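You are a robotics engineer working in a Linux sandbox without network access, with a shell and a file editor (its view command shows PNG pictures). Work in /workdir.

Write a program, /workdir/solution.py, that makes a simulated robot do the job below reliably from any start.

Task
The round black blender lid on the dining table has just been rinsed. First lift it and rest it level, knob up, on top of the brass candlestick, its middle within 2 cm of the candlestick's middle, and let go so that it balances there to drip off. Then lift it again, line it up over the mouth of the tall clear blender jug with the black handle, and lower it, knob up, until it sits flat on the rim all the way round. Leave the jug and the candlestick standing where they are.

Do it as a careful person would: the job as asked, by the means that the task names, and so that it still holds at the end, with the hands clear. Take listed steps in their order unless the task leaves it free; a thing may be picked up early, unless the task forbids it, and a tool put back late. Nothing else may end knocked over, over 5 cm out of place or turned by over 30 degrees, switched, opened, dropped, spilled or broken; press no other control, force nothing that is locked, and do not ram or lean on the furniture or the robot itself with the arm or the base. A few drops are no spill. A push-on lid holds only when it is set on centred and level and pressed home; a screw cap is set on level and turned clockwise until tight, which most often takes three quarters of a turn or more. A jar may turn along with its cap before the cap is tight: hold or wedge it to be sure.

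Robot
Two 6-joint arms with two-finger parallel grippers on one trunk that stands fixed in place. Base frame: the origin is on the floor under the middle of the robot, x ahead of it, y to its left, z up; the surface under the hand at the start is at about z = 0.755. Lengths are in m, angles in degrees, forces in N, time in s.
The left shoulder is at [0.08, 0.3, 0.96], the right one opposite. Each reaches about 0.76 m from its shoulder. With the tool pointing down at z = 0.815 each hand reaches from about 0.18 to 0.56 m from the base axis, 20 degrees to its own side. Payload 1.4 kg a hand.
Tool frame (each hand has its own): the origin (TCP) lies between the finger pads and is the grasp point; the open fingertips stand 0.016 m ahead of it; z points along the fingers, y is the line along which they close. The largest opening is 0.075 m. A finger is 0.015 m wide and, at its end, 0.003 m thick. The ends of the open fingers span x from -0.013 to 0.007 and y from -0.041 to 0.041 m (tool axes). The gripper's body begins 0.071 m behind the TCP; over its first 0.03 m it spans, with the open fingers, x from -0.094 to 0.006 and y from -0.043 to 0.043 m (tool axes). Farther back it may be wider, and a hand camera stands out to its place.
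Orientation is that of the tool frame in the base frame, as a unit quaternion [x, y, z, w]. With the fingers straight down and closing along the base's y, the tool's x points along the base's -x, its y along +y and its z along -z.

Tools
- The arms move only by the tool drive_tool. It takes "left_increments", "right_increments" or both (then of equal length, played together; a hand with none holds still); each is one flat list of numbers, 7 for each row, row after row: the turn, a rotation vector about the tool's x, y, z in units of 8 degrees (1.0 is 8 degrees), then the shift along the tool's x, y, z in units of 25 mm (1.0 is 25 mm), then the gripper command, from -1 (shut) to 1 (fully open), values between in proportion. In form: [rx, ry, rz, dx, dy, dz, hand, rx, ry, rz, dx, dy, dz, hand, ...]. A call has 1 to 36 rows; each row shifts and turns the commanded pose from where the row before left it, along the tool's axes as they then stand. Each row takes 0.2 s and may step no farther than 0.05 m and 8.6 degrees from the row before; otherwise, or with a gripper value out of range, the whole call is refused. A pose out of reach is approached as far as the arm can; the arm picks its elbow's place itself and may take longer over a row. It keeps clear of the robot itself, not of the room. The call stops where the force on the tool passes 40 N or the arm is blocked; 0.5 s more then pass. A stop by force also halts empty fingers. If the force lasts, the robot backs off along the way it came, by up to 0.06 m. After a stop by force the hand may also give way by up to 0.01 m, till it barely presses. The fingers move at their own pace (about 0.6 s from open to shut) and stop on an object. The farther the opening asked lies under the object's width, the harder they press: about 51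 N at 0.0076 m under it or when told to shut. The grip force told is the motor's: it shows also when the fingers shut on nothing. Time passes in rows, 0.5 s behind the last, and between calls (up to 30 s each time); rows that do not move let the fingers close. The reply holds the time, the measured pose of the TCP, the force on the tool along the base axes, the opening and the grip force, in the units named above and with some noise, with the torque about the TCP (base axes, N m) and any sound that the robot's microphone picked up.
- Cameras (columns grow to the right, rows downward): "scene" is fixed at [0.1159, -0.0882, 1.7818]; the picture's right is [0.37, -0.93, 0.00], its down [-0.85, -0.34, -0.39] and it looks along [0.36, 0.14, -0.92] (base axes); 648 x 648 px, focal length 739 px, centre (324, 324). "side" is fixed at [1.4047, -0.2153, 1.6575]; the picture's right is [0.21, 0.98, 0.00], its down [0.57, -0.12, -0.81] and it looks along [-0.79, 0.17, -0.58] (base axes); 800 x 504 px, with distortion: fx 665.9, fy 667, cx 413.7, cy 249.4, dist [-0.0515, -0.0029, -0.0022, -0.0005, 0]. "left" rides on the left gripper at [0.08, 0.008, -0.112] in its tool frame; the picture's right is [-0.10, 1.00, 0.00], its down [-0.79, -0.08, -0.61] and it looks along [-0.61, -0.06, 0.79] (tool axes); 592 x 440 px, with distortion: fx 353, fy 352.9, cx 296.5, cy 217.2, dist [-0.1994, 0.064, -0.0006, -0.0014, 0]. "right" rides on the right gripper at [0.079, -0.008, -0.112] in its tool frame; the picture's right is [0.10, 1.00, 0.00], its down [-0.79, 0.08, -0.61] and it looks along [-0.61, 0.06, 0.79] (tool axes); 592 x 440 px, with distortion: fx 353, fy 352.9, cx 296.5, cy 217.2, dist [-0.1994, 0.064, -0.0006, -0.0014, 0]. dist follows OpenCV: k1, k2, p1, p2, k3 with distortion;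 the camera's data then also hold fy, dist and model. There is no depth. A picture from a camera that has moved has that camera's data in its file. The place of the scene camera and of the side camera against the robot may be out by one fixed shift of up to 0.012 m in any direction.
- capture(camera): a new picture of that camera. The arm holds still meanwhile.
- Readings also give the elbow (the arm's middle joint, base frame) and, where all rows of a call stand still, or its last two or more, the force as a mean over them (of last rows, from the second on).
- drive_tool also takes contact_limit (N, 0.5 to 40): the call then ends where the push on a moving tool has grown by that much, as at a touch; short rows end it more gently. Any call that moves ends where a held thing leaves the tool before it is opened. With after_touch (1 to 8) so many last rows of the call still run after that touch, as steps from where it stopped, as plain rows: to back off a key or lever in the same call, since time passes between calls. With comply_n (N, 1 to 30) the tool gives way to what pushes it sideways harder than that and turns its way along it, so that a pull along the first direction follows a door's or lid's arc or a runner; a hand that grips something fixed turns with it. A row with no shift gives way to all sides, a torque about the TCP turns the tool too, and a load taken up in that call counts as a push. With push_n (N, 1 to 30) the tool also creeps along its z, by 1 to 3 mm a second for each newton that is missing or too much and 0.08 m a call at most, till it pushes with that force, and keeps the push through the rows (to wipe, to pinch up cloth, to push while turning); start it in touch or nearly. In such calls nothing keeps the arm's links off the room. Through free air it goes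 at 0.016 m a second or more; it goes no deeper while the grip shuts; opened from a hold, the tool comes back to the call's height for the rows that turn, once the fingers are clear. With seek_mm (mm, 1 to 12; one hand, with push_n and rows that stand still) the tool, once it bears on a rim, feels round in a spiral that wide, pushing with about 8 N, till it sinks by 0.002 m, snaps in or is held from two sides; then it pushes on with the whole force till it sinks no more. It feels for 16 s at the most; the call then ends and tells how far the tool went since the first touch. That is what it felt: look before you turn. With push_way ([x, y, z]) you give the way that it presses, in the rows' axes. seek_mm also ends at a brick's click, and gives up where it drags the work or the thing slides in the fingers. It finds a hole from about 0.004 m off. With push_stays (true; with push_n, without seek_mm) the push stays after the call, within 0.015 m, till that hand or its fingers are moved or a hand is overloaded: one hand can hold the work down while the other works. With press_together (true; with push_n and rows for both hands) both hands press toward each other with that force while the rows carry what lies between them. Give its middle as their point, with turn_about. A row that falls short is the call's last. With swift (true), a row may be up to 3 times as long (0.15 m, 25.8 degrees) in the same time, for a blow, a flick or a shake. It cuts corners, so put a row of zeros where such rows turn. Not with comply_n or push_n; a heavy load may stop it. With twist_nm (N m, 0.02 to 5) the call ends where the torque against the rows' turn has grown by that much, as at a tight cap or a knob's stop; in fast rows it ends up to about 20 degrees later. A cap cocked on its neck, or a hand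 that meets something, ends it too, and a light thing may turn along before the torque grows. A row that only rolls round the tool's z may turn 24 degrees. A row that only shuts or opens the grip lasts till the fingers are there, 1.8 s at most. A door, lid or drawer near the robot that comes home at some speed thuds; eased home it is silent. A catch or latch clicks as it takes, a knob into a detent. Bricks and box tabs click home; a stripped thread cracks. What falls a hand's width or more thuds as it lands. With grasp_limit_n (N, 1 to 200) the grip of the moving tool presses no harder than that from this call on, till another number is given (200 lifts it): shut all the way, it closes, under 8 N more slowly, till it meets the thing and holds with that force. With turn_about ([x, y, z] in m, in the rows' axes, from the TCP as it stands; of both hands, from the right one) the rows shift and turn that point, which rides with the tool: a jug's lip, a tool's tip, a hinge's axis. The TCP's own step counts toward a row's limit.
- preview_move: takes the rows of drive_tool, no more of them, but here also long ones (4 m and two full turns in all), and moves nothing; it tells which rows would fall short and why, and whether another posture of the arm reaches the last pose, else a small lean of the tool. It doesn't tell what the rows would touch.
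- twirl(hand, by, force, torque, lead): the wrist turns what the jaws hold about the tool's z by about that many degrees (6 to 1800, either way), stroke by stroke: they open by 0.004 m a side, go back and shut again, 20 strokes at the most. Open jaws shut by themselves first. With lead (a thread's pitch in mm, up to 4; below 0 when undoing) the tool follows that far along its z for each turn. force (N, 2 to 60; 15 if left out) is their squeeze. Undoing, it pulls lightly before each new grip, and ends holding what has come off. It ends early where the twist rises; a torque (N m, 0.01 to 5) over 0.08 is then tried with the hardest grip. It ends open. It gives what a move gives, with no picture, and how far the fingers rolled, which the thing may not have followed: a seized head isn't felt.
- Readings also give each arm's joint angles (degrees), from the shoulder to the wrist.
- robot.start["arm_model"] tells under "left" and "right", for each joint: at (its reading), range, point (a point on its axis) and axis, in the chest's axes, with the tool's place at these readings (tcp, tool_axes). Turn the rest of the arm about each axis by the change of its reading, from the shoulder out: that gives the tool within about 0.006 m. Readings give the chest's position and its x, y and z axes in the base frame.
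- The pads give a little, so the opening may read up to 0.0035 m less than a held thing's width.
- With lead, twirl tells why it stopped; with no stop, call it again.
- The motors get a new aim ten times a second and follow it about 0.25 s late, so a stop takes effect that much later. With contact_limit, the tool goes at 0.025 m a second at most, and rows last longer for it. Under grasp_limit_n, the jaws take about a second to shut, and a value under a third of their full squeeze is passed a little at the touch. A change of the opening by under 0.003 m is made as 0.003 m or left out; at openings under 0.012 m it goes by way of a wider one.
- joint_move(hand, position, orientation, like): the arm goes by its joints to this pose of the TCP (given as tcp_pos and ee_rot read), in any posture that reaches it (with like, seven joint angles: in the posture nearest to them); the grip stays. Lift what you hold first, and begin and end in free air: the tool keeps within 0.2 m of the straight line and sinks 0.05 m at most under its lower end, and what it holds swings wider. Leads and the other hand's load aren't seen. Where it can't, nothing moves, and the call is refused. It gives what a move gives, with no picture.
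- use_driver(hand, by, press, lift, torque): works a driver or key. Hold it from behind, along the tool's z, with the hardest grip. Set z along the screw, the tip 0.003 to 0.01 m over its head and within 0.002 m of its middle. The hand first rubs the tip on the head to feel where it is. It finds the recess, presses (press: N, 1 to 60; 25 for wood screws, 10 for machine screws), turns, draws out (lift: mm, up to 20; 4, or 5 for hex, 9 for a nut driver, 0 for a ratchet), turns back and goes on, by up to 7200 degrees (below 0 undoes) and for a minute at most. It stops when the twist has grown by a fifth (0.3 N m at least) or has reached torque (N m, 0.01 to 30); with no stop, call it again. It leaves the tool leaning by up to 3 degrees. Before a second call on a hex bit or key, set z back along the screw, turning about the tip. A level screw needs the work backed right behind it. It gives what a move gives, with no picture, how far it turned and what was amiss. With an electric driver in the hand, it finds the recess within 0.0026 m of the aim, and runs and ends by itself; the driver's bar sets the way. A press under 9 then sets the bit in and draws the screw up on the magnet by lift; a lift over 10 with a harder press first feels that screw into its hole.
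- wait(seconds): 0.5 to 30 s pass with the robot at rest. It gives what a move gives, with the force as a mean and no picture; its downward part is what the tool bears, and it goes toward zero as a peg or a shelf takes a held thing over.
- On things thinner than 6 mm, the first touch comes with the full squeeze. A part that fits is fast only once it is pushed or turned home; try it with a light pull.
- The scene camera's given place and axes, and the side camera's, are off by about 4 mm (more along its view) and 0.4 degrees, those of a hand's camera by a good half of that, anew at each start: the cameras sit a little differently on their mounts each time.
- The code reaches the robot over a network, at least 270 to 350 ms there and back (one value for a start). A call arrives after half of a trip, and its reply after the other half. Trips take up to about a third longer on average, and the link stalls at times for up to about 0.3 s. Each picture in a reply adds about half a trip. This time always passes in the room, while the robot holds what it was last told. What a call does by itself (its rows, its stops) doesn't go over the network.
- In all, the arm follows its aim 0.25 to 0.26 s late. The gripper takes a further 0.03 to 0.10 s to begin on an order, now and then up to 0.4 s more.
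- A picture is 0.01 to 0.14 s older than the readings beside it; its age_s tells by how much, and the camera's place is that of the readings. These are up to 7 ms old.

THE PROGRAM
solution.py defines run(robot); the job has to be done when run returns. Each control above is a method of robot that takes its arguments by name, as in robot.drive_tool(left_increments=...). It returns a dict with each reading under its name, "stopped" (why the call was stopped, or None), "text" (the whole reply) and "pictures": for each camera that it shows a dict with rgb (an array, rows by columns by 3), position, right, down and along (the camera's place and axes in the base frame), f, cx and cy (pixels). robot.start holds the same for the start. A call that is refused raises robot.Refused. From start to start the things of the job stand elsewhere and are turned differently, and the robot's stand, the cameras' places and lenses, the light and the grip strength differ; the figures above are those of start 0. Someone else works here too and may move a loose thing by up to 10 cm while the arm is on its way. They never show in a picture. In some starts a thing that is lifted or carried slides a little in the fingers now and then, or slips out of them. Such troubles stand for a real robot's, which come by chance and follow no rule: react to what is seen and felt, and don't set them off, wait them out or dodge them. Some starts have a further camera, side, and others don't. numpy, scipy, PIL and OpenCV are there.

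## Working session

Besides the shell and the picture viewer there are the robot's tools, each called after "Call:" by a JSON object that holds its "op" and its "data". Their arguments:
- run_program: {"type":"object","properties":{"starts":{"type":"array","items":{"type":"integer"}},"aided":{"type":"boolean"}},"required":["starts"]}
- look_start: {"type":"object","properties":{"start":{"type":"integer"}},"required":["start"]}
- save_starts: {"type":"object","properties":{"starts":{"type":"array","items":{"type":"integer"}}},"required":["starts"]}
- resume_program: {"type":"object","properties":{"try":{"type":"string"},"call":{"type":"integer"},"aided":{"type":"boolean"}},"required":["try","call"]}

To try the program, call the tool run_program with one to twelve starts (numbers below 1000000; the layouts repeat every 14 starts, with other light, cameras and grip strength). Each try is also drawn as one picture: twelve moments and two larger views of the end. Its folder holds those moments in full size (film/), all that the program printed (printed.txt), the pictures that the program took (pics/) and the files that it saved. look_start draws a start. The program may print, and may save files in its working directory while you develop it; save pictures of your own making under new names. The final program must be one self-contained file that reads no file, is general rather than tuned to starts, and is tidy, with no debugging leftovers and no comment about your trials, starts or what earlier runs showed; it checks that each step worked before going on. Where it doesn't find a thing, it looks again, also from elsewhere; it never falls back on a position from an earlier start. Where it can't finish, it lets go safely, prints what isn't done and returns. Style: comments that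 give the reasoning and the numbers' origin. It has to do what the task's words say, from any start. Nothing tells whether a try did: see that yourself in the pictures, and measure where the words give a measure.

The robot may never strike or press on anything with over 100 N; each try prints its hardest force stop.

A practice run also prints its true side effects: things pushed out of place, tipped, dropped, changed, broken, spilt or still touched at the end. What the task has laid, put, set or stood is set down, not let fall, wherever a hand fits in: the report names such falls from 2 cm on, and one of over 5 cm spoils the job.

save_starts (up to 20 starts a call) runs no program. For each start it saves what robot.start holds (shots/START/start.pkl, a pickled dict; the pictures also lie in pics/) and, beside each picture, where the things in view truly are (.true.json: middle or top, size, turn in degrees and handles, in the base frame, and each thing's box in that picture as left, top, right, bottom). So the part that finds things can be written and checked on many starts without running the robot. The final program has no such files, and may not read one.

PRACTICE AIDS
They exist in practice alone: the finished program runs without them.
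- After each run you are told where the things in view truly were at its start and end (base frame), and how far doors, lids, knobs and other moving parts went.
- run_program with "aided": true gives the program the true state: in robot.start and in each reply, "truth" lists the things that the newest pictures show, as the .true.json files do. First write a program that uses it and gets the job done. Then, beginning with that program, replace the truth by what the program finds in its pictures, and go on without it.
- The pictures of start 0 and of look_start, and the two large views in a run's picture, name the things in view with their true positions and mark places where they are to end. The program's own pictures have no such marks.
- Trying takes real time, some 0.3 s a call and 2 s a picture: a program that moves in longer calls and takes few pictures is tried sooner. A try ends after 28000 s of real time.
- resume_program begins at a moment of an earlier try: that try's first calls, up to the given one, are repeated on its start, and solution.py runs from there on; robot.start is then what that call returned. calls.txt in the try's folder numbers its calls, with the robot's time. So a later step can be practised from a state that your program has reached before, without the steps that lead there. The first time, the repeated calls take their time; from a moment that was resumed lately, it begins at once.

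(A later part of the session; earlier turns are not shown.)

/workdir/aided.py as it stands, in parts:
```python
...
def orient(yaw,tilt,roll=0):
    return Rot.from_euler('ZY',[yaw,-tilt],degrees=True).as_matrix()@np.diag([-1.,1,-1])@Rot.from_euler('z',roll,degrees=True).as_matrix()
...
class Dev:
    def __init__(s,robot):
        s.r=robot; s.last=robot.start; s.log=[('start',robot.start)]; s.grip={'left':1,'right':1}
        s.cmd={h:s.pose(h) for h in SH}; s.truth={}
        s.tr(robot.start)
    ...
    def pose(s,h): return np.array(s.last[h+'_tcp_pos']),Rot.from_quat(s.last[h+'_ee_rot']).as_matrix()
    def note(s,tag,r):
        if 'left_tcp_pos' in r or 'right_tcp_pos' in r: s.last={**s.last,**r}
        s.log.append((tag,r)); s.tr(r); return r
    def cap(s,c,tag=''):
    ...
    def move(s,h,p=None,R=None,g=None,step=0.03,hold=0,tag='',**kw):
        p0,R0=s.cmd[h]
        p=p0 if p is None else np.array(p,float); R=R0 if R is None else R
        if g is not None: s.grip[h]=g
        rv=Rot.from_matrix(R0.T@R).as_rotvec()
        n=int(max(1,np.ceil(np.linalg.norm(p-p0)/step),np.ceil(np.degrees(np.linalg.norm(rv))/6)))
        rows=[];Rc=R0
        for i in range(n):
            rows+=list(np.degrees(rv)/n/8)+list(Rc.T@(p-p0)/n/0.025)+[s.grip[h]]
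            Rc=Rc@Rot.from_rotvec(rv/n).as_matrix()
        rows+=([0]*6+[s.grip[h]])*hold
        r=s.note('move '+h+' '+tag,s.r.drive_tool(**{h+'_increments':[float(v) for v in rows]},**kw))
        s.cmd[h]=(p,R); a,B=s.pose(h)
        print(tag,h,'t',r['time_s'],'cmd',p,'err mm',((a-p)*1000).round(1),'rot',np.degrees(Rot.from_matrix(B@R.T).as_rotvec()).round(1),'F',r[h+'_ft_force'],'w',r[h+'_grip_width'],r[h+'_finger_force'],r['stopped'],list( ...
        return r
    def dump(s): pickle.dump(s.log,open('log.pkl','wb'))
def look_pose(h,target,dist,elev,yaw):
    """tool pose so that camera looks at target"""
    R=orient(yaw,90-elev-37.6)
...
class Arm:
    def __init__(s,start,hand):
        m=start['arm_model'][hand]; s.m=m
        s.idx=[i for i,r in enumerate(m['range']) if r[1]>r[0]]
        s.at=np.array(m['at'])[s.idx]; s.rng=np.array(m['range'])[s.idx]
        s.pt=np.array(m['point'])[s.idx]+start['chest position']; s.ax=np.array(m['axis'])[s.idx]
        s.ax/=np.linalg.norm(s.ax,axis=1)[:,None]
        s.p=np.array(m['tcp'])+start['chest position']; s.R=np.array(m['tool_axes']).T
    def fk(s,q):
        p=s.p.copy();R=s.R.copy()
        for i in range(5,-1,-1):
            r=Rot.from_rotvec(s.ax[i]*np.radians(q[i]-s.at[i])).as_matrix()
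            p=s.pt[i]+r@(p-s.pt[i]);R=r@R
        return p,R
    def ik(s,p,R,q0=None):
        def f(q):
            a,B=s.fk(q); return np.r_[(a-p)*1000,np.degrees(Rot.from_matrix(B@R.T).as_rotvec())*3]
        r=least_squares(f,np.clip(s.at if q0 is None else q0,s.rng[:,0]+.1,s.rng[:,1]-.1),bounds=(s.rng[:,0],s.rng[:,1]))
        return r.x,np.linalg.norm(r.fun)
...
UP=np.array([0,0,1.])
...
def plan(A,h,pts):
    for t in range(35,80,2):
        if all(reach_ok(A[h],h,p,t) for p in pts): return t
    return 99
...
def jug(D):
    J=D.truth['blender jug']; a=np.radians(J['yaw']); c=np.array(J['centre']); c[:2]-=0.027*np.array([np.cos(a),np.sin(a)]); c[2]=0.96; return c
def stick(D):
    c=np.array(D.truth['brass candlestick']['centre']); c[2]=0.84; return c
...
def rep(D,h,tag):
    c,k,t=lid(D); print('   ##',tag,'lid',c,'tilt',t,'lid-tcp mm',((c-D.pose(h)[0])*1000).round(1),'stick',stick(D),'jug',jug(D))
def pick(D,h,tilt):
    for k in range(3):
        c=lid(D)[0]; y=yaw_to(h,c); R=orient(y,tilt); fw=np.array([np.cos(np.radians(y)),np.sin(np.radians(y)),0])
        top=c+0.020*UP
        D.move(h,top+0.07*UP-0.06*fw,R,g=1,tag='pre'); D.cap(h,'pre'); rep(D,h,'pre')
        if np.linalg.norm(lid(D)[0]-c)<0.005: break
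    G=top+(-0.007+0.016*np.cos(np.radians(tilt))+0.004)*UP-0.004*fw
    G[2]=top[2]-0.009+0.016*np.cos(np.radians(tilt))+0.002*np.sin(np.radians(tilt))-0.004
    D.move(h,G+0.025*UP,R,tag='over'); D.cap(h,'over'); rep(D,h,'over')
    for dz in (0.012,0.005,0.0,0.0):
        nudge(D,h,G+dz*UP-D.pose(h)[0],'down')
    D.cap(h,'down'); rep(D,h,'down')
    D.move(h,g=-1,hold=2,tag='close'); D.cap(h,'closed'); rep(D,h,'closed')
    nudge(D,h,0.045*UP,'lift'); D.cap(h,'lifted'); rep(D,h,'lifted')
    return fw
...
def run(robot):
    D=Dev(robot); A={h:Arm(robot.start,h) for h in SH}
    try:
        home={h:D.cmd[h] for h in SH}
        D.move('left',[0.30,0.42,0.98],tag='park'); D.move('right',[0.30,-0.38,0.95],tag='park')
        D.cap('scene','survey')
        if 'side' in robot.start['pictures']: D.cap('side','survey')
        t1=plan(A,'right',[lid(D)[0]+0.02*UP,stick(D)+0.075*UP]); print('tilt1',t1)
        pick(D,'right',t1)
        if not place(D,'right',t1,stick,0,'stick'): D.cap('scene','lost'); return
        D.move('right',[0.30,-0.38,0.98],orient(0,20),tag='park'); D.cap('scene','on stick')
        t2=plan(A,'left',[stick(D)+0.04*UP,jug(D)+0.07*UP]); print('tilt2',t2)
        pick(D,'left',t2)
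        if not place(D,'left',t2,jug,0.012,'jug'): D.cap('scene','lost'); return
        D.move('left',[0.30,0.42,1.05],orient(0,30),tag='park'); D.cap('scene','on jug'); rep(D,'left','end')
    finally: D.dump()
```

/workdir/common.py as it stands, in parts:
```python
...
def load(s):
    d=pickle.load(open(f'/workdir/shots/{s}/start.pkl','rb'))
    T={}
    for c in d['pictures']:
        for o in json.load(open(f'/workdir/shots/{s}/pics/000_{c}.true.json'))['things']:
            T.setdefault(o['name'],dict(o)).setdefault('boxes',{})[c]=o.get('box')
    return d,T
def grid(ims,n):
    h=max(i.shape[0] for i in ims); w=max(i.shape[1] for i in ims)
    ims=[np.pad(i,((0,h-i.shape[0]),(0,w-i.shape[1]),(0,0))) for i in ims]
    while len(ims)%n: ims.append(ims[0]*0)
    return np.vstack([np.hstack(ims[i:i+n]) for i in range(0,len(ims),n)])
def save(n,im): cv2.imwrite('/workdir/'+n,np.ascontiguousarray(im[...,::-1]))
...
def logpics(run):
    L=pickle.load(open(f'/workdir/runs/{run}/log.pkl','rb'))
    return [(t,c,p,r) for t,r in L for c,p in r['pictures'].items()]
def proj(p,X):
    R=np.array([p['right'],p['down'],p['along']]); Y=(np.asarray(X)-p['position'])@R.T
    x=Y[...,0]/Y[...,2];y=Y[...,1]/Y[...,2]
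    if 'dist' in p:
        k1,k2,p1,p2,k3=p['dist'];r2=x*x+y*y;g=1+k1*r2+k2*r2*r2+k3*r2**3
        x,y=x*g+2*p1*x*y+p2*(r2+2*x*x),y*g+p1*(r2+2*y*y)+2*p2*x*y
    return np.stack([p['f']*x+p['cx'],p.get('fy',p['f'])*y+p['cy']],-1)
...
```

View /workdir/m0.png

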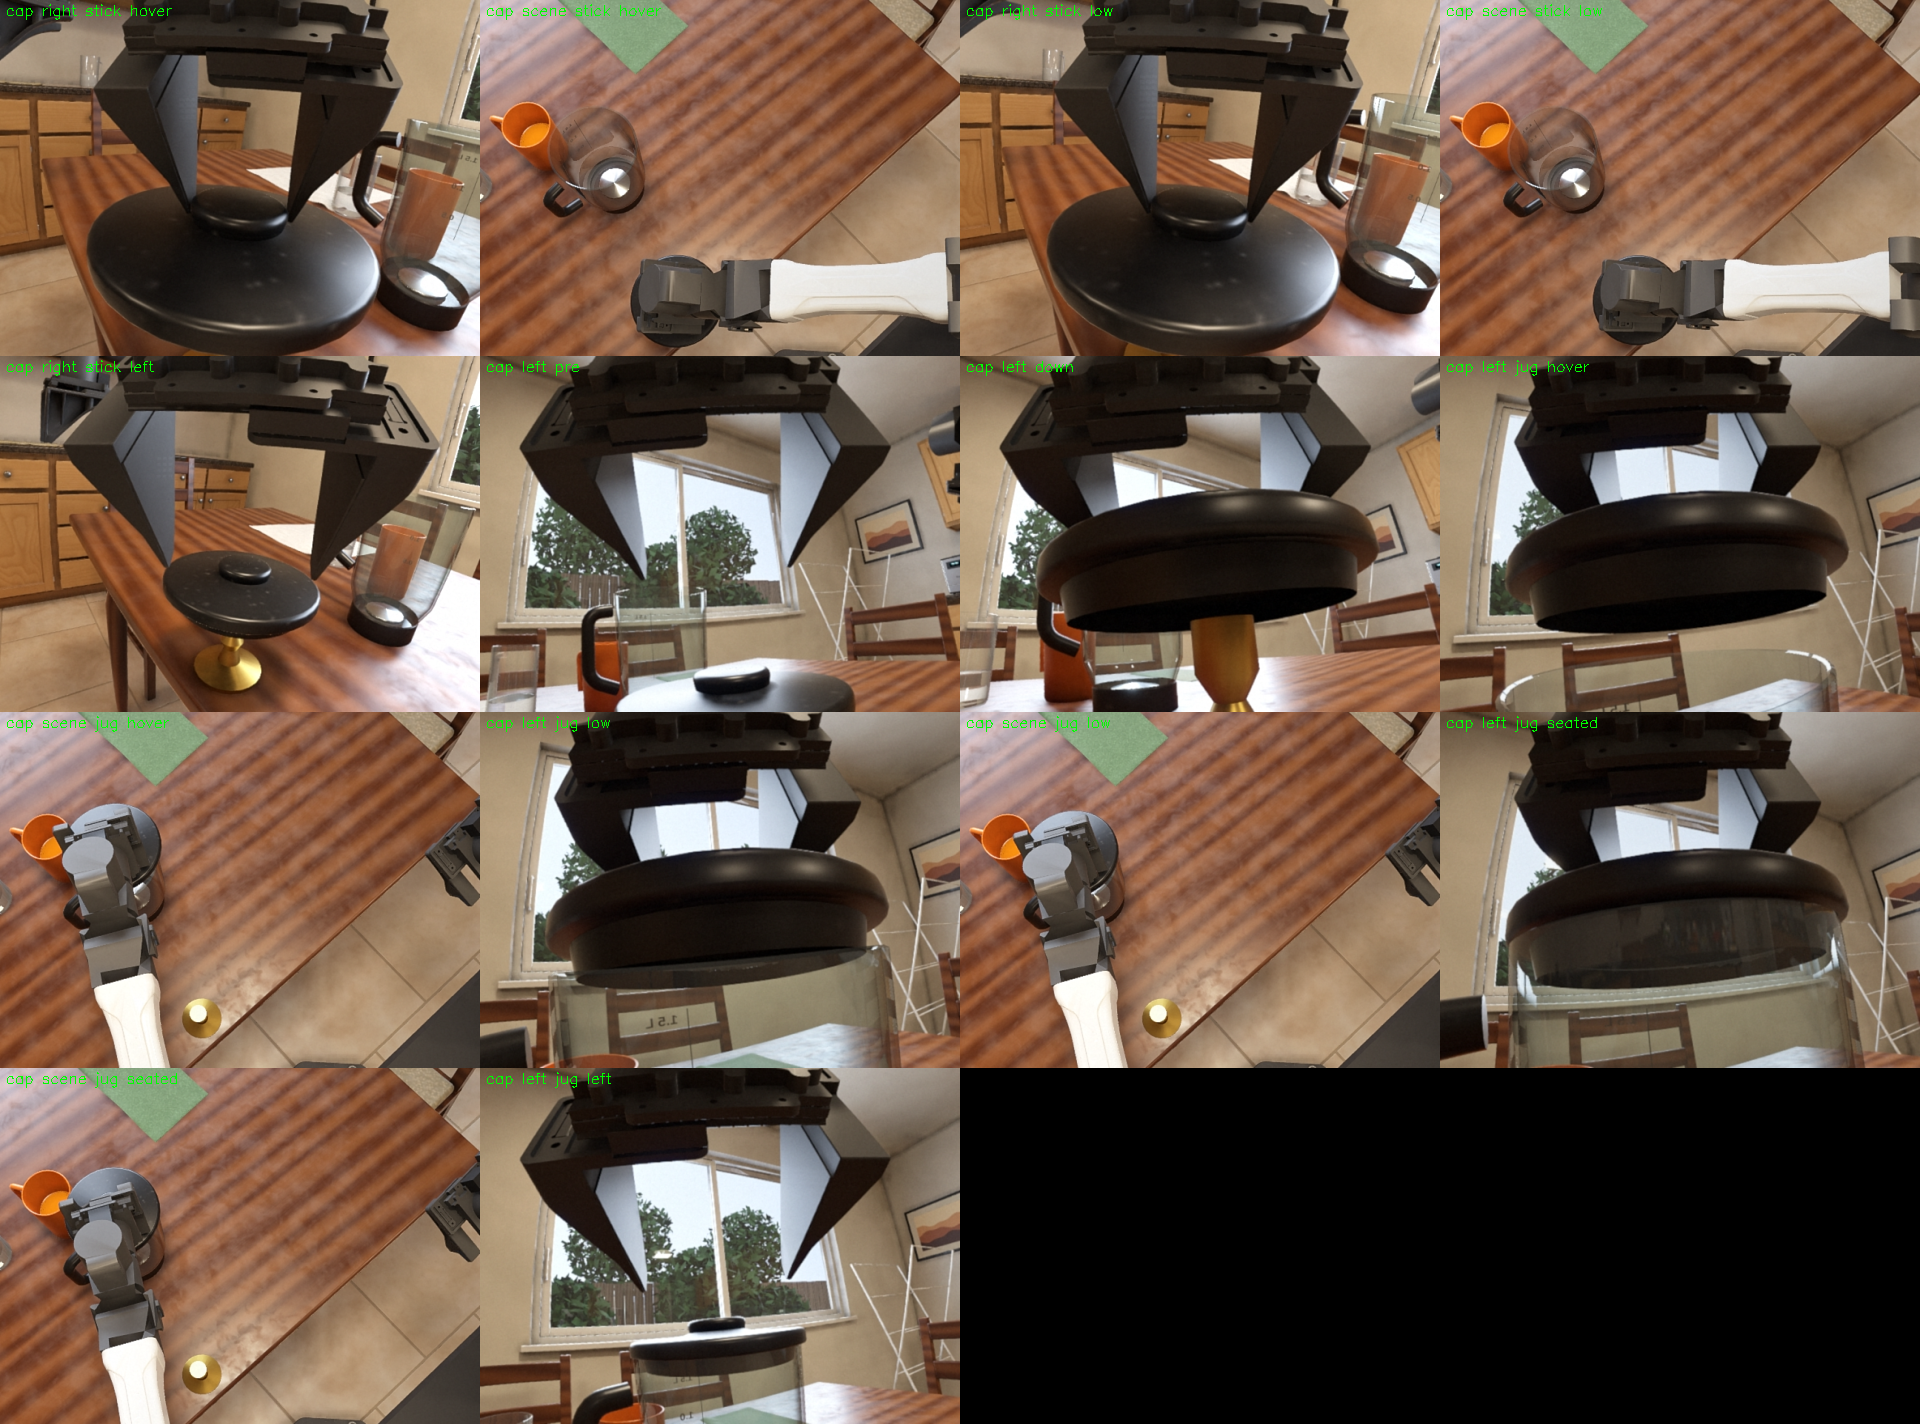

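```bash
cd /workdir; python3 - <<'E'
import re
s=open('aided.py').read()
s=s.replace("s.cmd[h]=(p,R); a,B=s.pose(h)","s.cmd[h]=(p,R); a,B=s.pose(h); r['cmd']=(p,R); r['hand']=h")
s=s.replace("        print(tag,h,'t'","        if r['stopped']: print('STOP',tag,r['stopped'])\n        s.lines.append((tag,h,'t'").replace("r['stopped'],list(r['pictures']))","r['stopped']))")
s=s.replace("s.r=robot;","s.r=robot; s.lines=[];")
s=s.replace("def dump(s): pickle","def dump(s):\n        open('lines.txt','w').write('\\n'.join(' '.join(map(str,l)) for l in s.lines)); pickle")
s=s.replace("print('   ##',tag,'lid',c,'tilt',t,'lid-tcp mm',((c-D.pose(h)[0])*1000).round(1),'stick',stick(D),'jug',jug(D))","D.lines.append(('   ##',tag,'lid',c,'tilt',t,'lid-tcp mm',((c-D.pose(h)[0])*1000).round(1),'stick',stick(D),'jug',jug(D)))")
s=s.replace("s.log.append((tag,r));","r['state']={k:v for k,v in s.last.items() if k not in ('pictures','truth','state')}; s.log.append((tag,r));")
s=s.replace("-0.004\n    D.move(h,G","-0.002\n    D.move(h,G")
s=s.replace("D.move(h,top+0.07*UP-0.06*fw,R,g=1,tag='pre')","D.move(h,top+(0.025+0.09*np.tan(np.radians(max(0,60-tilt))))*UP-0.09*fw,R,g=1,tag='pre')")
s=s.replace("        t2=plan(A,'left',[stick(D)+0.04*UP,jug(D)+0.07*UP]); print('tilt2',t2)","        t2=plan(A,'left',[stick(D)+0.04*UP,jug(D)+0.07*UP]); print('tilt2',t2)\n        D.move('left',D.cmd['left'][0]+[-0.03,0,0],orient(-20,t2),tag='turn')")
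open('aided.py','w').write(s)
E
cp aided.py solution.py; python3 -c "import solution"
```

```text
(no output)
```

Call:
{"op": "run_program", "data": {"starts": [0,1,2,4,5,6], "aided": true}}

```text
start 0: the program ran to its end; ended at 30 s after 23 calls; force stops 0; side effects: none; picture: runs/005_start0/film.png
truly, at the start (base frame, m): blender lid middle [0.513, -0.194, 0.774], turned 35.0 degrees; brass candlestick middle [0.457, 0.251, 0.797], turned -169.0 degrees; blender jug middle [0.55, 0.035, 0.858], turned -66.0 degrees
truly, at the end (base frame, m): blender lid middle [0.506, -0.195, 0.774], turned 29.0 degrees; brass candlestick middle [0.457, 0.251, 0.797], turned -169.0 degrees; blender jug middle [0.55, 0.035, 0.858], turned -66.0 degrees; juice jug middle [0.847, 0.16, 0.82], turned 30.0 degrees; sparkling water jug middle [0.887, 0.31, 0.82], turned 30.0 degrees
tilt1 57
STOP lift stopped in row 2 (right hand): the held thing left the tool; the commanded pose is now the measured one

start 1: the program ran to its end; ended at 92 s after 80 calls; force stops 0; side effects: none; picture: runs/005_start1/film.png
truly, at the start (base frame, m): blender lid middle [0.459, -0.171, 0.774], turned 3.0 degrees; brass candlestick middle [0.379, 0.234, 0.797], turned -87.0 degrees; blender jug middle [0.514, 0.156, 0.858], turned 86.0 degrees; juice jug middle [0.797, 0.16, 0.82], turned 30.0 degrees
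truly, at the end (base frame, m): blender lid middle [0.515, 0.129, 0.967], turned 34.0 degrees; brass candlestick middle [0.379, 0.234, 0.797], turned -87.0 degrees; blender jug middle [0.514, 0.156, 0.858], turned 86.0 degrees
tilt1 43
tilt2 35

start 2: the program ran to its end; ended at 96 s after 84 calls; force stops 0; side effects: none; picture: runs/005_start2/film.png
truly, at the start (base frame, m): blender lid middle [0.592, -0.093, 0.774], turned 82.0 degrees; brass candlestick middle [0.419, 0.141, 0.797], turned 63.0 degrees; blender jug middle [0.608, 0.132, 0.858], turned 132.0 degrees
truly, at the end (base frame, m): blender lid middle [0.627, 0.112, 0.967], turned 126.0 degrees; brass candlestick middle [0.419, 0.141, 0.797], turned 63.0 degrees; blender jug middle [0.608, 0.131, 0.858], turned 132.0 degrees
tilt1 35
tilt2 49

start 4: the program ran to its end; ended at 27 s after 23 calls; force stops 0; side effects: none; picture: runs/005_start4/film.png
truly, at the start (base frame, m): blender lid middle [0.442, -0.171, 0.774], turned -95.0 degrees; brass candlestick middle [0.443, 0.198, 0.797], turned 118.0 degrees; blender jug middle [0.652, 0.066, 0.858], turned 88.0 degrees
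truly, at the end (base frame, m): blender lid middle [0.453, -0.248, 0.774], turned -96.0 degrees; brass candlestick middle [0.443, 0.198, 0.797], turned 118.0 degrees; blender jug middle [0.652, 0.066, 0.858], turned 88.0 degrees
tilt1 43

start 5: the program ran to its end; ended at 26 s after 23 calls; force stops 0; side effects: none; picture: runs/005_start5/film.png
truly, at the start (base frame, m): blender lid middle [0.481, -0.209, 0.774], turned -156.0 degrees; brass candlestick middle [0.459, 0.068, 0.797], turned -148.0 degrees; blender jug middle [0.649, 0.016, 0.858], turned -51.0 degrees
truly, at the end (base frame, m): blender lid middle [0.494, -0.232, 0.774], turned -155.0 degrees; brass candlestick middle [0.459, 0.068, 0.797], turned -148.0 degrees; blender jug middle [0.649, 0.016, 0.858], turned -51.0 degrees; juice jug middle [0.847, 0.11, 0.82], turned 30.0 degrees
tilt1 35

start 6: the program ran to its end; ended at 28 s after 23 calls; force stops 0; side effects: none; picture: runs/005_start6/film.png
truly, at the start (base frame, m): blender lid middle [0.553, -0.204, 0.774], turned 74.0 degrees; brass candlestick middle [0.432, 0.133, 0.797], turned -113.0 degrees; blender jug middle [0.606, -0.002, 0.858], turned -8.0 degrees
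truly, at the end (base frame, m): blender lid middle [0.531, -0.162, 0.774], turned 73.0 degrees; brass candlestick middle [0.432, 0.133, 0.797], turned -113.0 degrees; blender jug middle [0.606, -0.002, 0.858], turned -8.0 degrees; juice jug middle [0.847, 0.11, 0.82], turned 30.0 degrees
tilt1 35
```

```bash
cd /workdir; for s in 0 4 5 6; do echo == $s; grep -E '##|^close|^lift' runs/005_start$s/lines.txt | sed -e 's/ stick \[.*//' -e 's/  */ /g' | cut -c1-150 | head -9; done; python3 -c "
from common import *
P=logpics('005_start0')
ims=[]
for t,c,p,r in P:
    if any(k in t for k in ['right down','right closed','right lifted']):
        im=p['rgb'][::-1,::-1][150:]; ims.append((255*(im/255.)**.6).astype(np.uint8))
save('m0.png',grid(ims,3))
"
```

```text
== 0
 ## pre lid [ 0.513 -0.194 0.774] tilt 0 lid-tcp mm [ 84.7 20.4 -53.8]
 ## over lid [ 0.513 -0.194 0.774] tilt 0 lid-tcp mm [ 4.5 0.9 -46.9]
 ## down lid [ 0.513 -0.194 0.774] tilt 0 lid-tcp mm [ 2.8 0.4 -20.8]
close right t 17.9 cmd [ 0.5112 -0.194 0.7929] err mm [-1. -0.2 1.8] rot [0.2 0.3 0. ] F [-2.2, -0.2, 2.5] w 0.0502 51.0 None
 ## closed lid [ 0.513 -0.195 0.775] tilt 0 lid-tcp mm [ 2.8 -0.8 -19.7]
lift right t 19.9 cmd [ 0.5112 -0.194 0.8379] err mm [-2.6 -1. -5.3] rot [0.1 0.4 0.1] F [2.4, 0.2, -3.0] w 0.0 39.3 stopped in row 2 (right hand): th
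 ## lifted lid [ 0.506 -0.195 0.774] tilt 0 lid-tcp mm [ -2.6 0. -58.6]
 ## hover lid [ 0.506 -0.195 0.774] tilt 0 lid-tcp mm [ 46.7 -442.6 -178.1]
== 4
 ## pre lid [ 0.442 -0.171 0.774] tilt 0 lid-tcp mm [ 83.5 27.6 -75.1]
 ## over lid [ 0.453 -0.248 0.774] tilt 0 lid-tcp mm [ 20.5 -76.1 -46.3]
 ## down lid [ 0.453 -0.248 0.774] tilt 0 lid-tcp mm [ 15.8 -74.5 -20.7]
close right t 16.6 cmd [ 0.4376 -0.1739 0.7927] err mm [0.8 0.8 2. ] rot [ 0.2 -0.5 -0.2] F [-1.1, 0.4, 0.6] w 0.0 44.3 None
 ## closed lid [ 0.453 -0.248 0.774] tilt 0 lid-tcp mm [ 14.6 -74.9 -20.7]
lift right t 18.3 cmd [ 0.4376 -0.1739 0.8377] err mm [-1.3 0.2 -4.8] rot [-0.1 0.3 -0.1] F [0.6, 0.2, -3.9] w 0.0 44.4 None
 ## lifted lid [ 0.453 -0.248 0.774] tilt 0 lid-tcp mm [ 16.7 -74.3 -58.9]
 ## hover lid [ 0.453 -0.248 0.774] tilt 0 lid-tcp mm [ 27.7 -462. -183.6]
== 5
 ## pre lid [ 0.481 -0.209 0.774] tilt 0 lid-tcp mm [ 86.2 18.2 -91.7]
 ## over lid [ 0.506 -0.258 0.774] tilt 0 lid-tcp mm [ 32.9 -47.3 -49.6]
 ## down lid [ 0.522 -0.257 0.774] tilt 0 lid-tcp mm [ 30.3 -49.2 -33.3]
close right t 16.2 cmd [ 0.4566 -0.2123 0.775 ] err mm [36.6 1.7 32.9] rot [ 0.7 -8.6 -0.7] F [0.9, -0.4, 6.6] w 0.0 38.3 None
 ## closed lid [ 0.517 -0.231 0.774] tilt 0 lid-tcp mm [ 23.8 -20.4 -33.9]
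lift right t 17.9 cmd [ 0.4566 -0.2123 0.82 ] err mm [-4.7 -3.4 -9. ] rot [-0.7 1.2 -0.2] F [-0.2, -2.0, -4.7] w 0.0 38.5 None
 ## lifted lid [ 0.494 -0.232 0.774] tilt 0 lid-tcp mm [ 42.1 -16.3 -37. ]
 ## hover lid [ 0.494 -0.232 0.774] tilt 0 lid-tcp mm [ 76.3 -315. -155.5]
== 6
 ## pre lid [ 0.553 -0.204 0.774] tilt 0 lid-tcp mm [ 87.7 18.6 -91.1]
 ## over lid [ 0.522 -0.153 0.774] tilt 0 lid-tcp mm [-27.3 52.1 -50.5]
 ## down lid [ 0.527 -0.151 0.774] tilt 0 lid-tcp mm [-27.2 51.3 -26.6]
close right t 17.5 cmd [ 0.5425 -0.2058 0.7851] err mm [3.1 0.9 5.3] rot [ 0.3 -0.9 0.1] F [-1.2, -0.5, 1.2] w 0.0 41.0 None
 ## closed lid [ 0.531 -0.162 0.774] tilt 0 lid-tcp mm [-14.6 42.9 -16.4]
lift right t 19.4 cmd [ 0.5425 -0.2058 0.8301] err mm [-3.5 -0.7 -7.1] rot [0. 0.8 0.1] F [0.3, -1.0, -2.6] w 0.0 40.6 None
 ## lifted lid [ 0.531 -0.162 0.774] tilt 0 lid-tcp mm [ -8. 44.5 -49. ]
 ## hover lid [ 0.531 -0.162 0.774] tilt 0 lid-tcp mm [ 90.5 -247.9 -169.8]
```

View /workdir/m0.png

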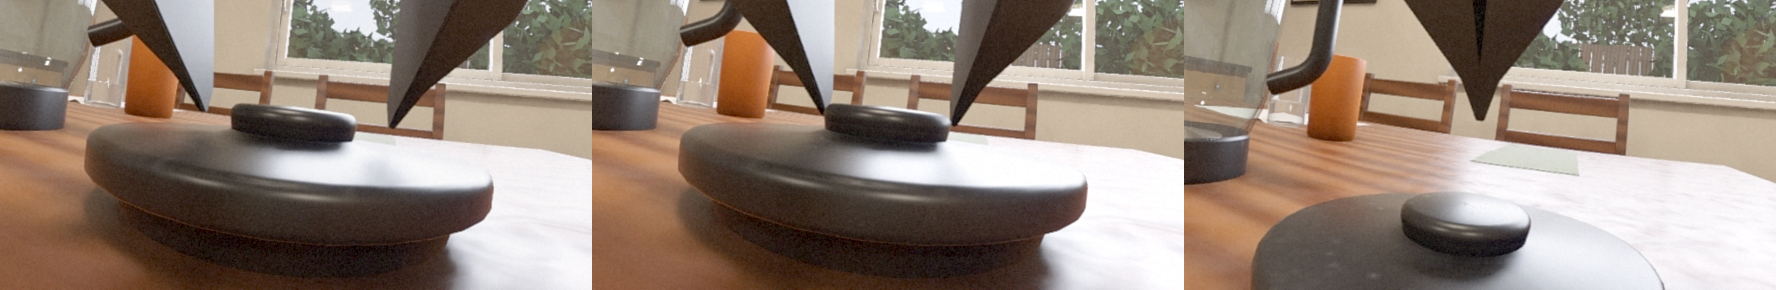

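```bash
cd /workdir; cat > jl.py <<'E'
from common import *; from kin import *
import sys
np.set_printoptions(precision=2,suppress=True,linewidth=200)
L=pickle.load(open(f'runs/{sys.argv[1]}/log.pkl','rb')); st=L[0][1]
A={h:Arm(st,h) for h in ('left','right')}
prev={h:np.array(st[h+'_joint angles'])[A[h].idx] for h in A}; pc=dict(prev)
fe=[]
for t,r in L:
    if 'cmd' not in r: continue
    h=r['hand']; q=np.array(r[h+'_joint angles'])[A[h].idx]
    p,R=A[h].fk(q); fe.append((p-r[h+'_tcp_pos'])*1000)
    qc,e=A[h].ik(*r['cmd'],q)
    if h==sys.argv[2] and 'park' not in t: print('%-7s'%t.split()[-1],'dcmd',' '.join('%6.1f'%v for v in qc-pc[h]),'| dq',' '.join('%5.1f'%v for v in q-prev[h]),'| err',' '.join('%5.2f'%v for v in q-qc))
    prev[h]=q; pc[h]=qc
print('fk err',np.abs(fe).max(0),np.std(fe,0))
E
python3 jl.py 005_start2 left
```

```text
turn    dcmd  -29.4  -30.5   32.7  -21.5  -46.2  -40.4 | dq -29.7 -30.9  32.1 -21.3 -46.3 -40.9 | err  0.31  0.17 -0.15 -0.05  0.41  0.20
pre     dcmd   74.8   -0.5   18.9  -47.9   45.9   63.8 | dq  74.4  -1.0  19.4 -47.0  45.4  63.5 | err -0.11 -0.33  0.38  0.85 -0.09 -0.09
over    dcmd    0.0   23.3  -13.7   -9.6    0.0    0.0 | dq   0.2  23.0 -13.8  -9.7   0.1   0.1 | err  0.09 -0.61  0.25  0.77  0.01  0.01
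down    dcmd   -0.0    2.5    0.9   -3.5   -0.0   -0.0 | dq   0.0   2.7   0.1  -3.5   0.0   0.0 | err  0.13 -0.45 -0.60  0.75  0.04  0.03
down    dcmd   -0.1    0.7    2.6   -3.3   -0.1   -0.1 | dq   0.0   0.8   2.5  -3.4   0.0   0.0 | err  0.23 -0.36 -0.69  0.66  0.11  0.10
down    dcmd   -0.0    0.6    0.7   -1.2   -0.0   -0.0 | dq  -0.2   0.5   0.6  -1.5   0.0   0.0 | err  0.06 -0.44 -0.76  0.40  0.14  0.12
down    dcmd    0.1   -0.0    0.5   -0.5    0.1    0.1 | dq   0.2   0.0   0.6  -1.2   0.0   0.0 | err  0.16 -0.42 -0.65 -0.33  0.06  0.05
close   dcmd   -0.0   -0.0    0.0   -0.0    0.0    0.0 | dq   0.1   0.0   0.0  -0.1   0.1   0.0 | err  0.26 -0.42 -0.65 -0.43  0.16  0.05
lift    dcmd    0.0   -6.3   -5.8   12.1   -0.0   -0.0 | dq  -0.1  -5.6  -4.1  12.9   0.0  -0.1 | err  0.16  0.27  1.09  0.35  0.16 -0.05
raise   dcmd    0.0   -5.9  -21.5   27.4    0.0   -0.0 | dq  -0.1  -5.8 -21.5  27.5   0.0  -0.1 | err  0.06  0.41  1.07  0.43  0.16 -0.15
carry   dcmd   -4.1   51.9  -67.8   16.0    0.2    0.2 | dq  -4.1  50.4 -67.2  15.5  -0.1   0.1 | err  0.06 -1.08  1.71 -0.03 -0.12 -0.21
lower   dcmd   -0.6    0.5    1.1   -1.6   -0.5   -0.4 | dq  -0.5   0.9   0.0  -0.5  -0.1   0.0 | err  0.16 -0.67  0.56  1.11  0.24  0.19
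lower   dcmd   -0.0   -0.5    3.1   -2.6   -0.0   -0.0 | dq   0.0  -0.1   2.4  -2.3   0.0   0.0 | err  0.19 -0.28 -0.11  1.39  0.26  0.21
lower   dcmd    0.0   -0.7    2.5   -1.8    0.0    0.0 | dq   0.0   0.0   2.5  -1.7   0.0   0.0 | err  0.16  0.45 -0.14  1.49  0.23  0.18
lower   dcmd    0.1    0.3   -2.0    1.7    0.1    0.1 | dq   0.1   0.0  -0.6   0.7   0.0   0.0 | err  0.11  0.18  1.24  0.49  0.12  0.09
seat    dcmd    0.1   -0.1    0.8   -0.8    0.1    0.1 | dq   0.0   0.1   0.0  -0.1   0.0   0.0 | err -0.01  0.36  0.39  1.15  0.03  0.01
seat    dcmd    0.1   -0.1    0.8   -0.7    0.1    0.1 | dq   0.1  -0.1   0.3  -0.7   0.1   0.0 | err -0.02  0.33 -0.12  1.20  0.05 -0.06
seat    dcmd    0.1   -0.8    2.1   -1.3    0.1    0.1 | dq   0.0  -0.3   2.5  -2.0   0.0   0.0 | err -0.10  0.85  0.28  0.48 -0.01 -0.11
seat    dcmd    0.1   -0.8    2.0   -1.2    0.1    0.1 | dq   0.1  -0.7   1.5  -1.2   0.0   0.0 | err -0.07  0.92 -0.22  0.50 -0.07 -0.16
seat    dcmd    0.0   -0.4    1.4   -1.0    0.0    0.0 | dq   0.0  -0.5   1.3  -1.1   0.0   0.1 | err -0.11  0.83 -0.30  0.38 -0.10 -0.09
seat    dcmd    0.0   -0.4    1.3   -1.0    0.0    0.0 | dq   0.1  -0.4   1.1  -1.2   0.1   0.0 | err -0.05  0.82 -0.54  0.13 -0.03 -0.12
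seat    dcmd    0.1   -0.7    1.8   -1.1    0.1    0.1 | dq   0.0  -0.6   1.4  -1.2   0.0   0.0 | err -0.13  0.87 -0.92  0.06 -0.09 -0.17
seat    dcmd    0.1   -0.6    1.7   -1.1    0.1    0.1 | dq   0.0  -0.9   2.0  -1.9   0.2   0.0 | err -0.21  0.59 -0.63 -0.75  0.05 -0.22
press   dcmd    0.0   -0.1    0.8   -0.7    0.0   -0.0 | dq   0.0   0.0   0.2  -0.2   0.0   0.0 | err -0.21  0.64 -1.21 -0.23  0.05 -0.22
press   dcmd    0.0   -0.0    0.8   -0.7    0.0    0.0 | dq   0.0  -0.3   0.9  -0.8   0.0   0.0 | err -0.21  0.39 -1.07 -0.32  0.05 -0.22
open    dcmd   -0.0   -0.0    0.0   -0.0    0.0   -0.0 | dq  -0.1  -0.1   0.0   0.0   0.1  -0.1 | err -0.31  0.29 -1.07 -0.32  0.15 -0.32
leave   dcmd    0.0   -1.9   -4.9    6.8    0.0    0.0 | dq   0.2  -1.6  -2.3   6.3   0.0   0.1 | err -0.12  0.59  1.49 -0.78  0.14 -0.22
leave   dcmd    0.1  -24.8   31.1   -6.3    0.1    0.1 | dq   0.0 -24.5  29.3  -5.5  -0.1   0.0 | err -0.21  0.89 -0.27 -0.01 -0.02 -0.28
fk err [0.55 0.51 0.61] [0.22 0.22 0.31]
```

```bash
cd /workdir; cat > fitplay.py <<'E'
from common import *; from kin import *
import glob
np.set_printoptions(precision=2,suppress=True,linewidth=200)
for f in sorted(glob.glob('runs/005*/log.pkl')):
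  L=pickle.load(open(f,'rb')); st=L[0][1]
  A={h:Arm(st,h) for h in ('left','right')}
  for hh in A:
    prev=np.array(st[hh+'_joint angles'])[A[hh].idx]; E=[];S=[]
    for t,r in L:
        if 'cmd' not in r or r['hand']!=hh: continue
        q=np.array(r[hh+'_joint angles'])[A[hh].idx]; qc,e=A[hh].ik(*r['cmd'],q)
        if r['stopped']: break
        if t.split()[-1] not in('seat','press','down','open','close'): E.append(qc-q); S.append(np.where(abs(q-prev)>1.5,np.sign(q-prev),0))
        prev=q
    E=np.array(E);S=np.array(S)
    if len(E)>6:
        m=lambda j,s: np.median(E[S[:,j]==s,j]) if (S[:,j]==s).any() else np.nan
        print(f[5:15],hh,'half',np.array([(m(j,1)-m(j,-1))/2 for j in range(6)]),'mid',np.array([(m(j,1)+m(j,-1))/2 for j in range(6)]))
E
python3 fitplay.py
mkdir -p src; cat > src/a_head.py <<'E'
"""Rest the blender lid on the brass candlestick, then seat it on the blender jug."""
import itertools
from collections import namedtuple

import cv2
import numpy as np
from scipy.spatial.transform import Rotation

UP = np.array([0.0, 0.0, 1.0])
TABLE = 0.755  # height of the table top, from the task


def turn(vector):
    """Rotation matrix of a rotation vector in radians."""
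    return cv2.Rodrigues(np.asarray(vector, float))[0]


def turn_vector(matrix):
    return Rotation.from_matrix(matrix).as_rotvec()


def unit(vector):
    return vector / np.linalg.norm(vector)


def heading(degrees):
    return np.array([np.cos(np.radians(degrees)), np.sin(np.radians(degrees)), 0.0])


def tool_axes(yaw, tilt):
    """Tool with level jaws whose fingers lean from straight down toward yaw."""
    return Rotation.from_euler("ZY", [yaw, -tilt], degrees=True).as_matrix() @ np.diag([-1.0, 1.0, -1.0])

E
cat > src/c_arm.py <<'E'

# ---------------------------------------------------------------- the arms

# Half the dead band that friction leaves in each joint (commanded minus read angle,
# moving one way against moving the other), taken a little small so as not to overshoot.
SLACK = np.radians([0.15, 0.40, 0.60, 0.40, 0.15, 0.15])
MIN_ELBOW = np.radians(24)  # the arm is straight at 16 degrees, and hard to steer near it
CAMERA = np.array([0.08, 0.0, -0.112])  # hand camera in the tool frame
# Balls (x, y, z, radius in the tool frame) that cover fingers, rails, wrist and camera.
HAND_BALLS = np.array(
    [(x, side * y, z, r) for side in (-1, 1) for x, y, z, r in
     [(-0.003, 0.040, 0.005, 0.012), (-0.018, 0.047, -0.035, 0.026),
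      (-0.020, 0.045, -0.078, 0.030), (-0.070, 0.045, -0.078, 0.030)]]
    + [(-0.044, 0, -0.12, 0.045), (-0.05, 0, -0.17, 0.06), (-0.044, 0, -0.24, 0.05),
       (0.04, 0, -0.125, 0.016), (*CAMERA, 0.022)])


class Arm:
    """Kinematics of one arm, and moves that allow for the friction in its joints."""

    def __init__(self, robot, hand):
        self.robot, self.hand = robot, hand
        model = robot.start["arm_model"][hand]
        chest, axes = np.array(robot.start["chest position"]), np.array(robot.start["chest axes"])
        self.joints = [i for i, (low, high) in enumerate(model["range"]) if high > low]
        self.zero = np.radians(model["at"])[self.joints]
        self.low, self.high = np.radians(model["range"])[self.joints].T + np.radians([[3], [-3]])
        self.low[2] = MIN_ELBOW
        self.points = chest + np.array(model["point"])[self.joints] @ axes
        self.axes = np.array([unit(a) for a in np.array(model["axis"])[self.joints] @ axes])
        self.tool = (chest + np.array(model["tcp"]) @ axes,
                     Rotation.from_matrix((np.array(model["tool_axes"]) @ axes).T).as_matrix())
        self.shoulder = self.points[0]
        self.grip = 1.0
        self.side = np.zeros(6)  # at which end of its dead band each joint lies: -1 to 1
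        self.sag = np.zeros(6)  # what each joint gives under the weight it bears
        self.read(robot.start)
        self.aim = self.pos, self.rot  # the commanded pose

    def read(self, reply):
        self.pos = np.array(reply[self.hand + "_tcp_pos"])
        self.rot = Rotation.from_quat(reply[self.hand + "_ee_rot"]).as_matrix()
        self.width = reply[self.hand + "_grip_width"]
        # Joint angles are read to 0.1 degree only; the tool's pose gives them more finely.
        angles = np.radians(reply[self.hand + "_joint angles"])[self.joints]
        refined = self.solve(self.pos, self.rot, angles, limits=False)
        self.q = angles if refined is None else refined

    def chain(self, q):
        """Joint points, joint axes and the tool's place and axes at joint angles q."""
        rot, shift, points, axes = np.eye(3), np.zeros(3), [], []
        for point, axis, angle in zip(self.points, self.axes, q - self.zero):
            points.append(rot @ point + shift)
            axes.append(rot @ axis)
            rot = rot @ turn(axis * angle)
            shift = points[-1] - rot @ point
        return np.array(points), np.array(axes), rot @ self.tool[0] + shift, rot @ self.tool[1]

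    def solve(self, pos, rot, q=None, limits=True):
        """Joint angles near q for a tool pose (damped Newton steps), or None."""
        q = self.zero.copy() if q is None else q.copy()
        for _ in range(30):
            points, axes, at, facing = self.chain(q)
            error = np.r_[pos - at, 0.2 * turn_vector(rot @ facing.T)]
            if np.linalg.norm(error) < 5e-5:
                return q
            jacobian = np.vstack([np.cross(axes, at - points).T, 0.2 * axes.T])
            step = np.linalg.solve(jacobian.T @ jacobian + 1e-6 * np.eye(6), jacobian.T @ error)
            q += step / max(1.0, np.abs(step).max() / 0.4)
            if limits:
                q = np.clip(q, self.low, self.high)
        return None

    def bearing(self, point):
        """Direction from the shoulder to a point, in degrees."""
        return np.degrees(np.arctan2(point[1] - self.shoulder[1], point[0] - self.shoulder[0]))

    def balls(self, q):
        """Balls (x, y, z, radius) that cover hand and forearm."""
        points, _, at, facing = self.chain(q)
        forearm = [(*(points[3] + share * (points[2] - points[3])), 0.05) for share in (0.3, 0.6, 0.9)]
        return np.vstack([np.c_[at + HAND_BALLS[:, :3] @ facing.T, HAND_BALLS[:, 3]], forearm])

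    def path(self, poses, step=0.03):
        """Joint angles, one set a row, along straight lines through the poses; None if out of reach."""
        path, q, (pos, rot) = [], self.q, (self.pos, self.rot)
        for to_pos, to_rot in poses:
            swing = turn_vector(to_rot @ rot.T)
            rows = int(max(np.linalg.norm(to_pos - pos) / step, np.linalg.norm(swing) / np.radians(5))) + 1
            for share in np.arange(1, rows + 1) / rows:
                q_next = self.solve(pos + share * (to_pos - pos), turn(share * swing) @ rot, q)
                if q_next is None or np.abs(q_next - q).max() > np.radians(25):
                    return None
                q = q_next
                path.append(q)
            pos, rot = to_pos, to_rot
        return path

    def follow(self, path, touching=False):
        """Drive along a path. Each joint is aimed ahead by its dead band in the way it has to go."""
        aims, before = [], self.q
        for q in path:
            # A joint that has less than 0.1 degree to go only takes up that share of its slack.
            self.side = np.clip(self.side + 2 * (q - before) / np.radians(0.1), -1, 1)
            aimed, before = q + self.sag + self.side * SLACK, q
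            aims.append(self.chain(aimed)[2:])
        stopped = self.drive(aims)
        if not stopped and not touching:
            self.sag = np.clip(aimed - self.q - self.side * SLACK, -np.radians(1.5), np.radians(1.5))
        return stopped

    def drive(self, aims, grips=None):
        """Send commanded poses as rows; returns why the robot stopped, or None."""
        rows, (pos, rot) = [], self.aim
        for (to_pos, to_rot), grip in zip(aims, grips or itertools.repeat(self.grip)):
            swing, shift = turn_vector(rot.T @ to_rot), to_pos - pos
            parts = int(max(np.linalg.norm(swing) / np.radians(8.4), np.linalg.norm(shift) / 0.048)) + 1
            for _ in range(parts):
                rows.append([*np.degrees(swing) / parts / 8, *rot.T @ shift / parts / 0.025, grip])
                rot = rot @ turn(swing / parts)
            pos, self.grip = to_pos, grip
        self.aim = pos, rot
        for first in range(0, len(rows), 36):
            flat = [float(value) for row in rows[first:first + 36] for value in row]
            reply = self.robot.drive_tool(**{self.hand + "_increments": flat})
            self.read(reply)
            if reply["stopped"]:
                self.aim, self.side = (self.pos, self.rot), np.zeros(6)
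                return reply["stopped"]
        return None

    def set_grip(self, *grips):
        """Run the fingers through these commands, one a row, with the arm still."""
        return self.drive([self.aim] * len(grips), grips)

E
```

```text
005_start1 left half [0.34 0.25 0.41 0.16 0.48 0.61] mid [ 0.04 -0.02 -0.51  0.01  0.04  0.11]
005_start1 right half [0.2  0.91 0.29 0.09  nan 0.31] mid [-0.12  0.05 -0.41 -0.12   nan -0.21]
005_start2 left half [0.24 0.63 0.6  0.47 0.3  0.38] mid [-0.13  0.22 -0.49 -0.34 -0.21 -0.29]
005_start2 right half [0.19 0.67 0.49 0.44  nan 0.26] mid [ 0.13 -0.16 -0.07 -0.19   nan -0.05]
005_start4 right half [ 0.7   1.8   0.47  0.35   nan -0.29] mid [ 0.55  1.38 -0.18  0.15   nan -0.68]
005_start5 right half [ 0.06  0.62  0.57  0.38   nan -0.03] mid [ 0.06 -0.05 -0.03 -0.07   nan -0.19]
005_start6 right half [0.22 0.5  0.37 0.33  nan 0.41] mid [-0.03 -0.05  0.04  0.01   nan -0.02]
```

```bash
cd /workdir; sed -i 's/SLACK = np.radians(\[0.15, 0.40, 0.60, 0.40, 0.15, 0.15\])/SLACK = np.radians([0.15, 0.40, 0.45, 0.30, 0.15, 0.20])/' src/c_arm.py; cat > fing.py <<'E'
from common import *
from scipy.spatial.transform import Rotation as Rot
ims=[]
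P=[x for x in logpics('005_start2') if x[1]!='scene' and x[1]!='side']
def view(p,st,h,y):
    R=Rot.from_quat(st[h+'_ee_rot']).as_matrix(); t=np.array(st[h+'_tcp_pos'])
    z,x=np.meshgrid(np.arange(-0.075,0.03,1/4000),np.arange(-0.07,0.025,1/4000))
    uv=proj(p,t+np.stack([x,x*0+y,z],-1)@R.T).astype(np.float32)
    im=cv2.remap(p['rgb'],uv[...,0],uv[...,1],cv2.INTER_CUBIC); im=(255*(im/255.)**.55).astype(np.uint8)
    for v in np.arange(-0.07,0.03,0.01):
        a=int((v+0.075)*4000); b=int((v+0.07)*4000); c=(255,0,0) if abs(v)<1e-6 else (0,160,255)
        im[::3,a]=c
        if b<im.shape[0]: im[b,::3]=c
    return im
for s in (1,2):
  d,T=load(s)
  for h in ('left','right'):
    for y in (-0.0375,0.0375): ims.append(view(d['pictures'][h],d,h,y))
save('m0.png',grid(ims,4))
E
python3 fing.py
```

```text
(no output)
```

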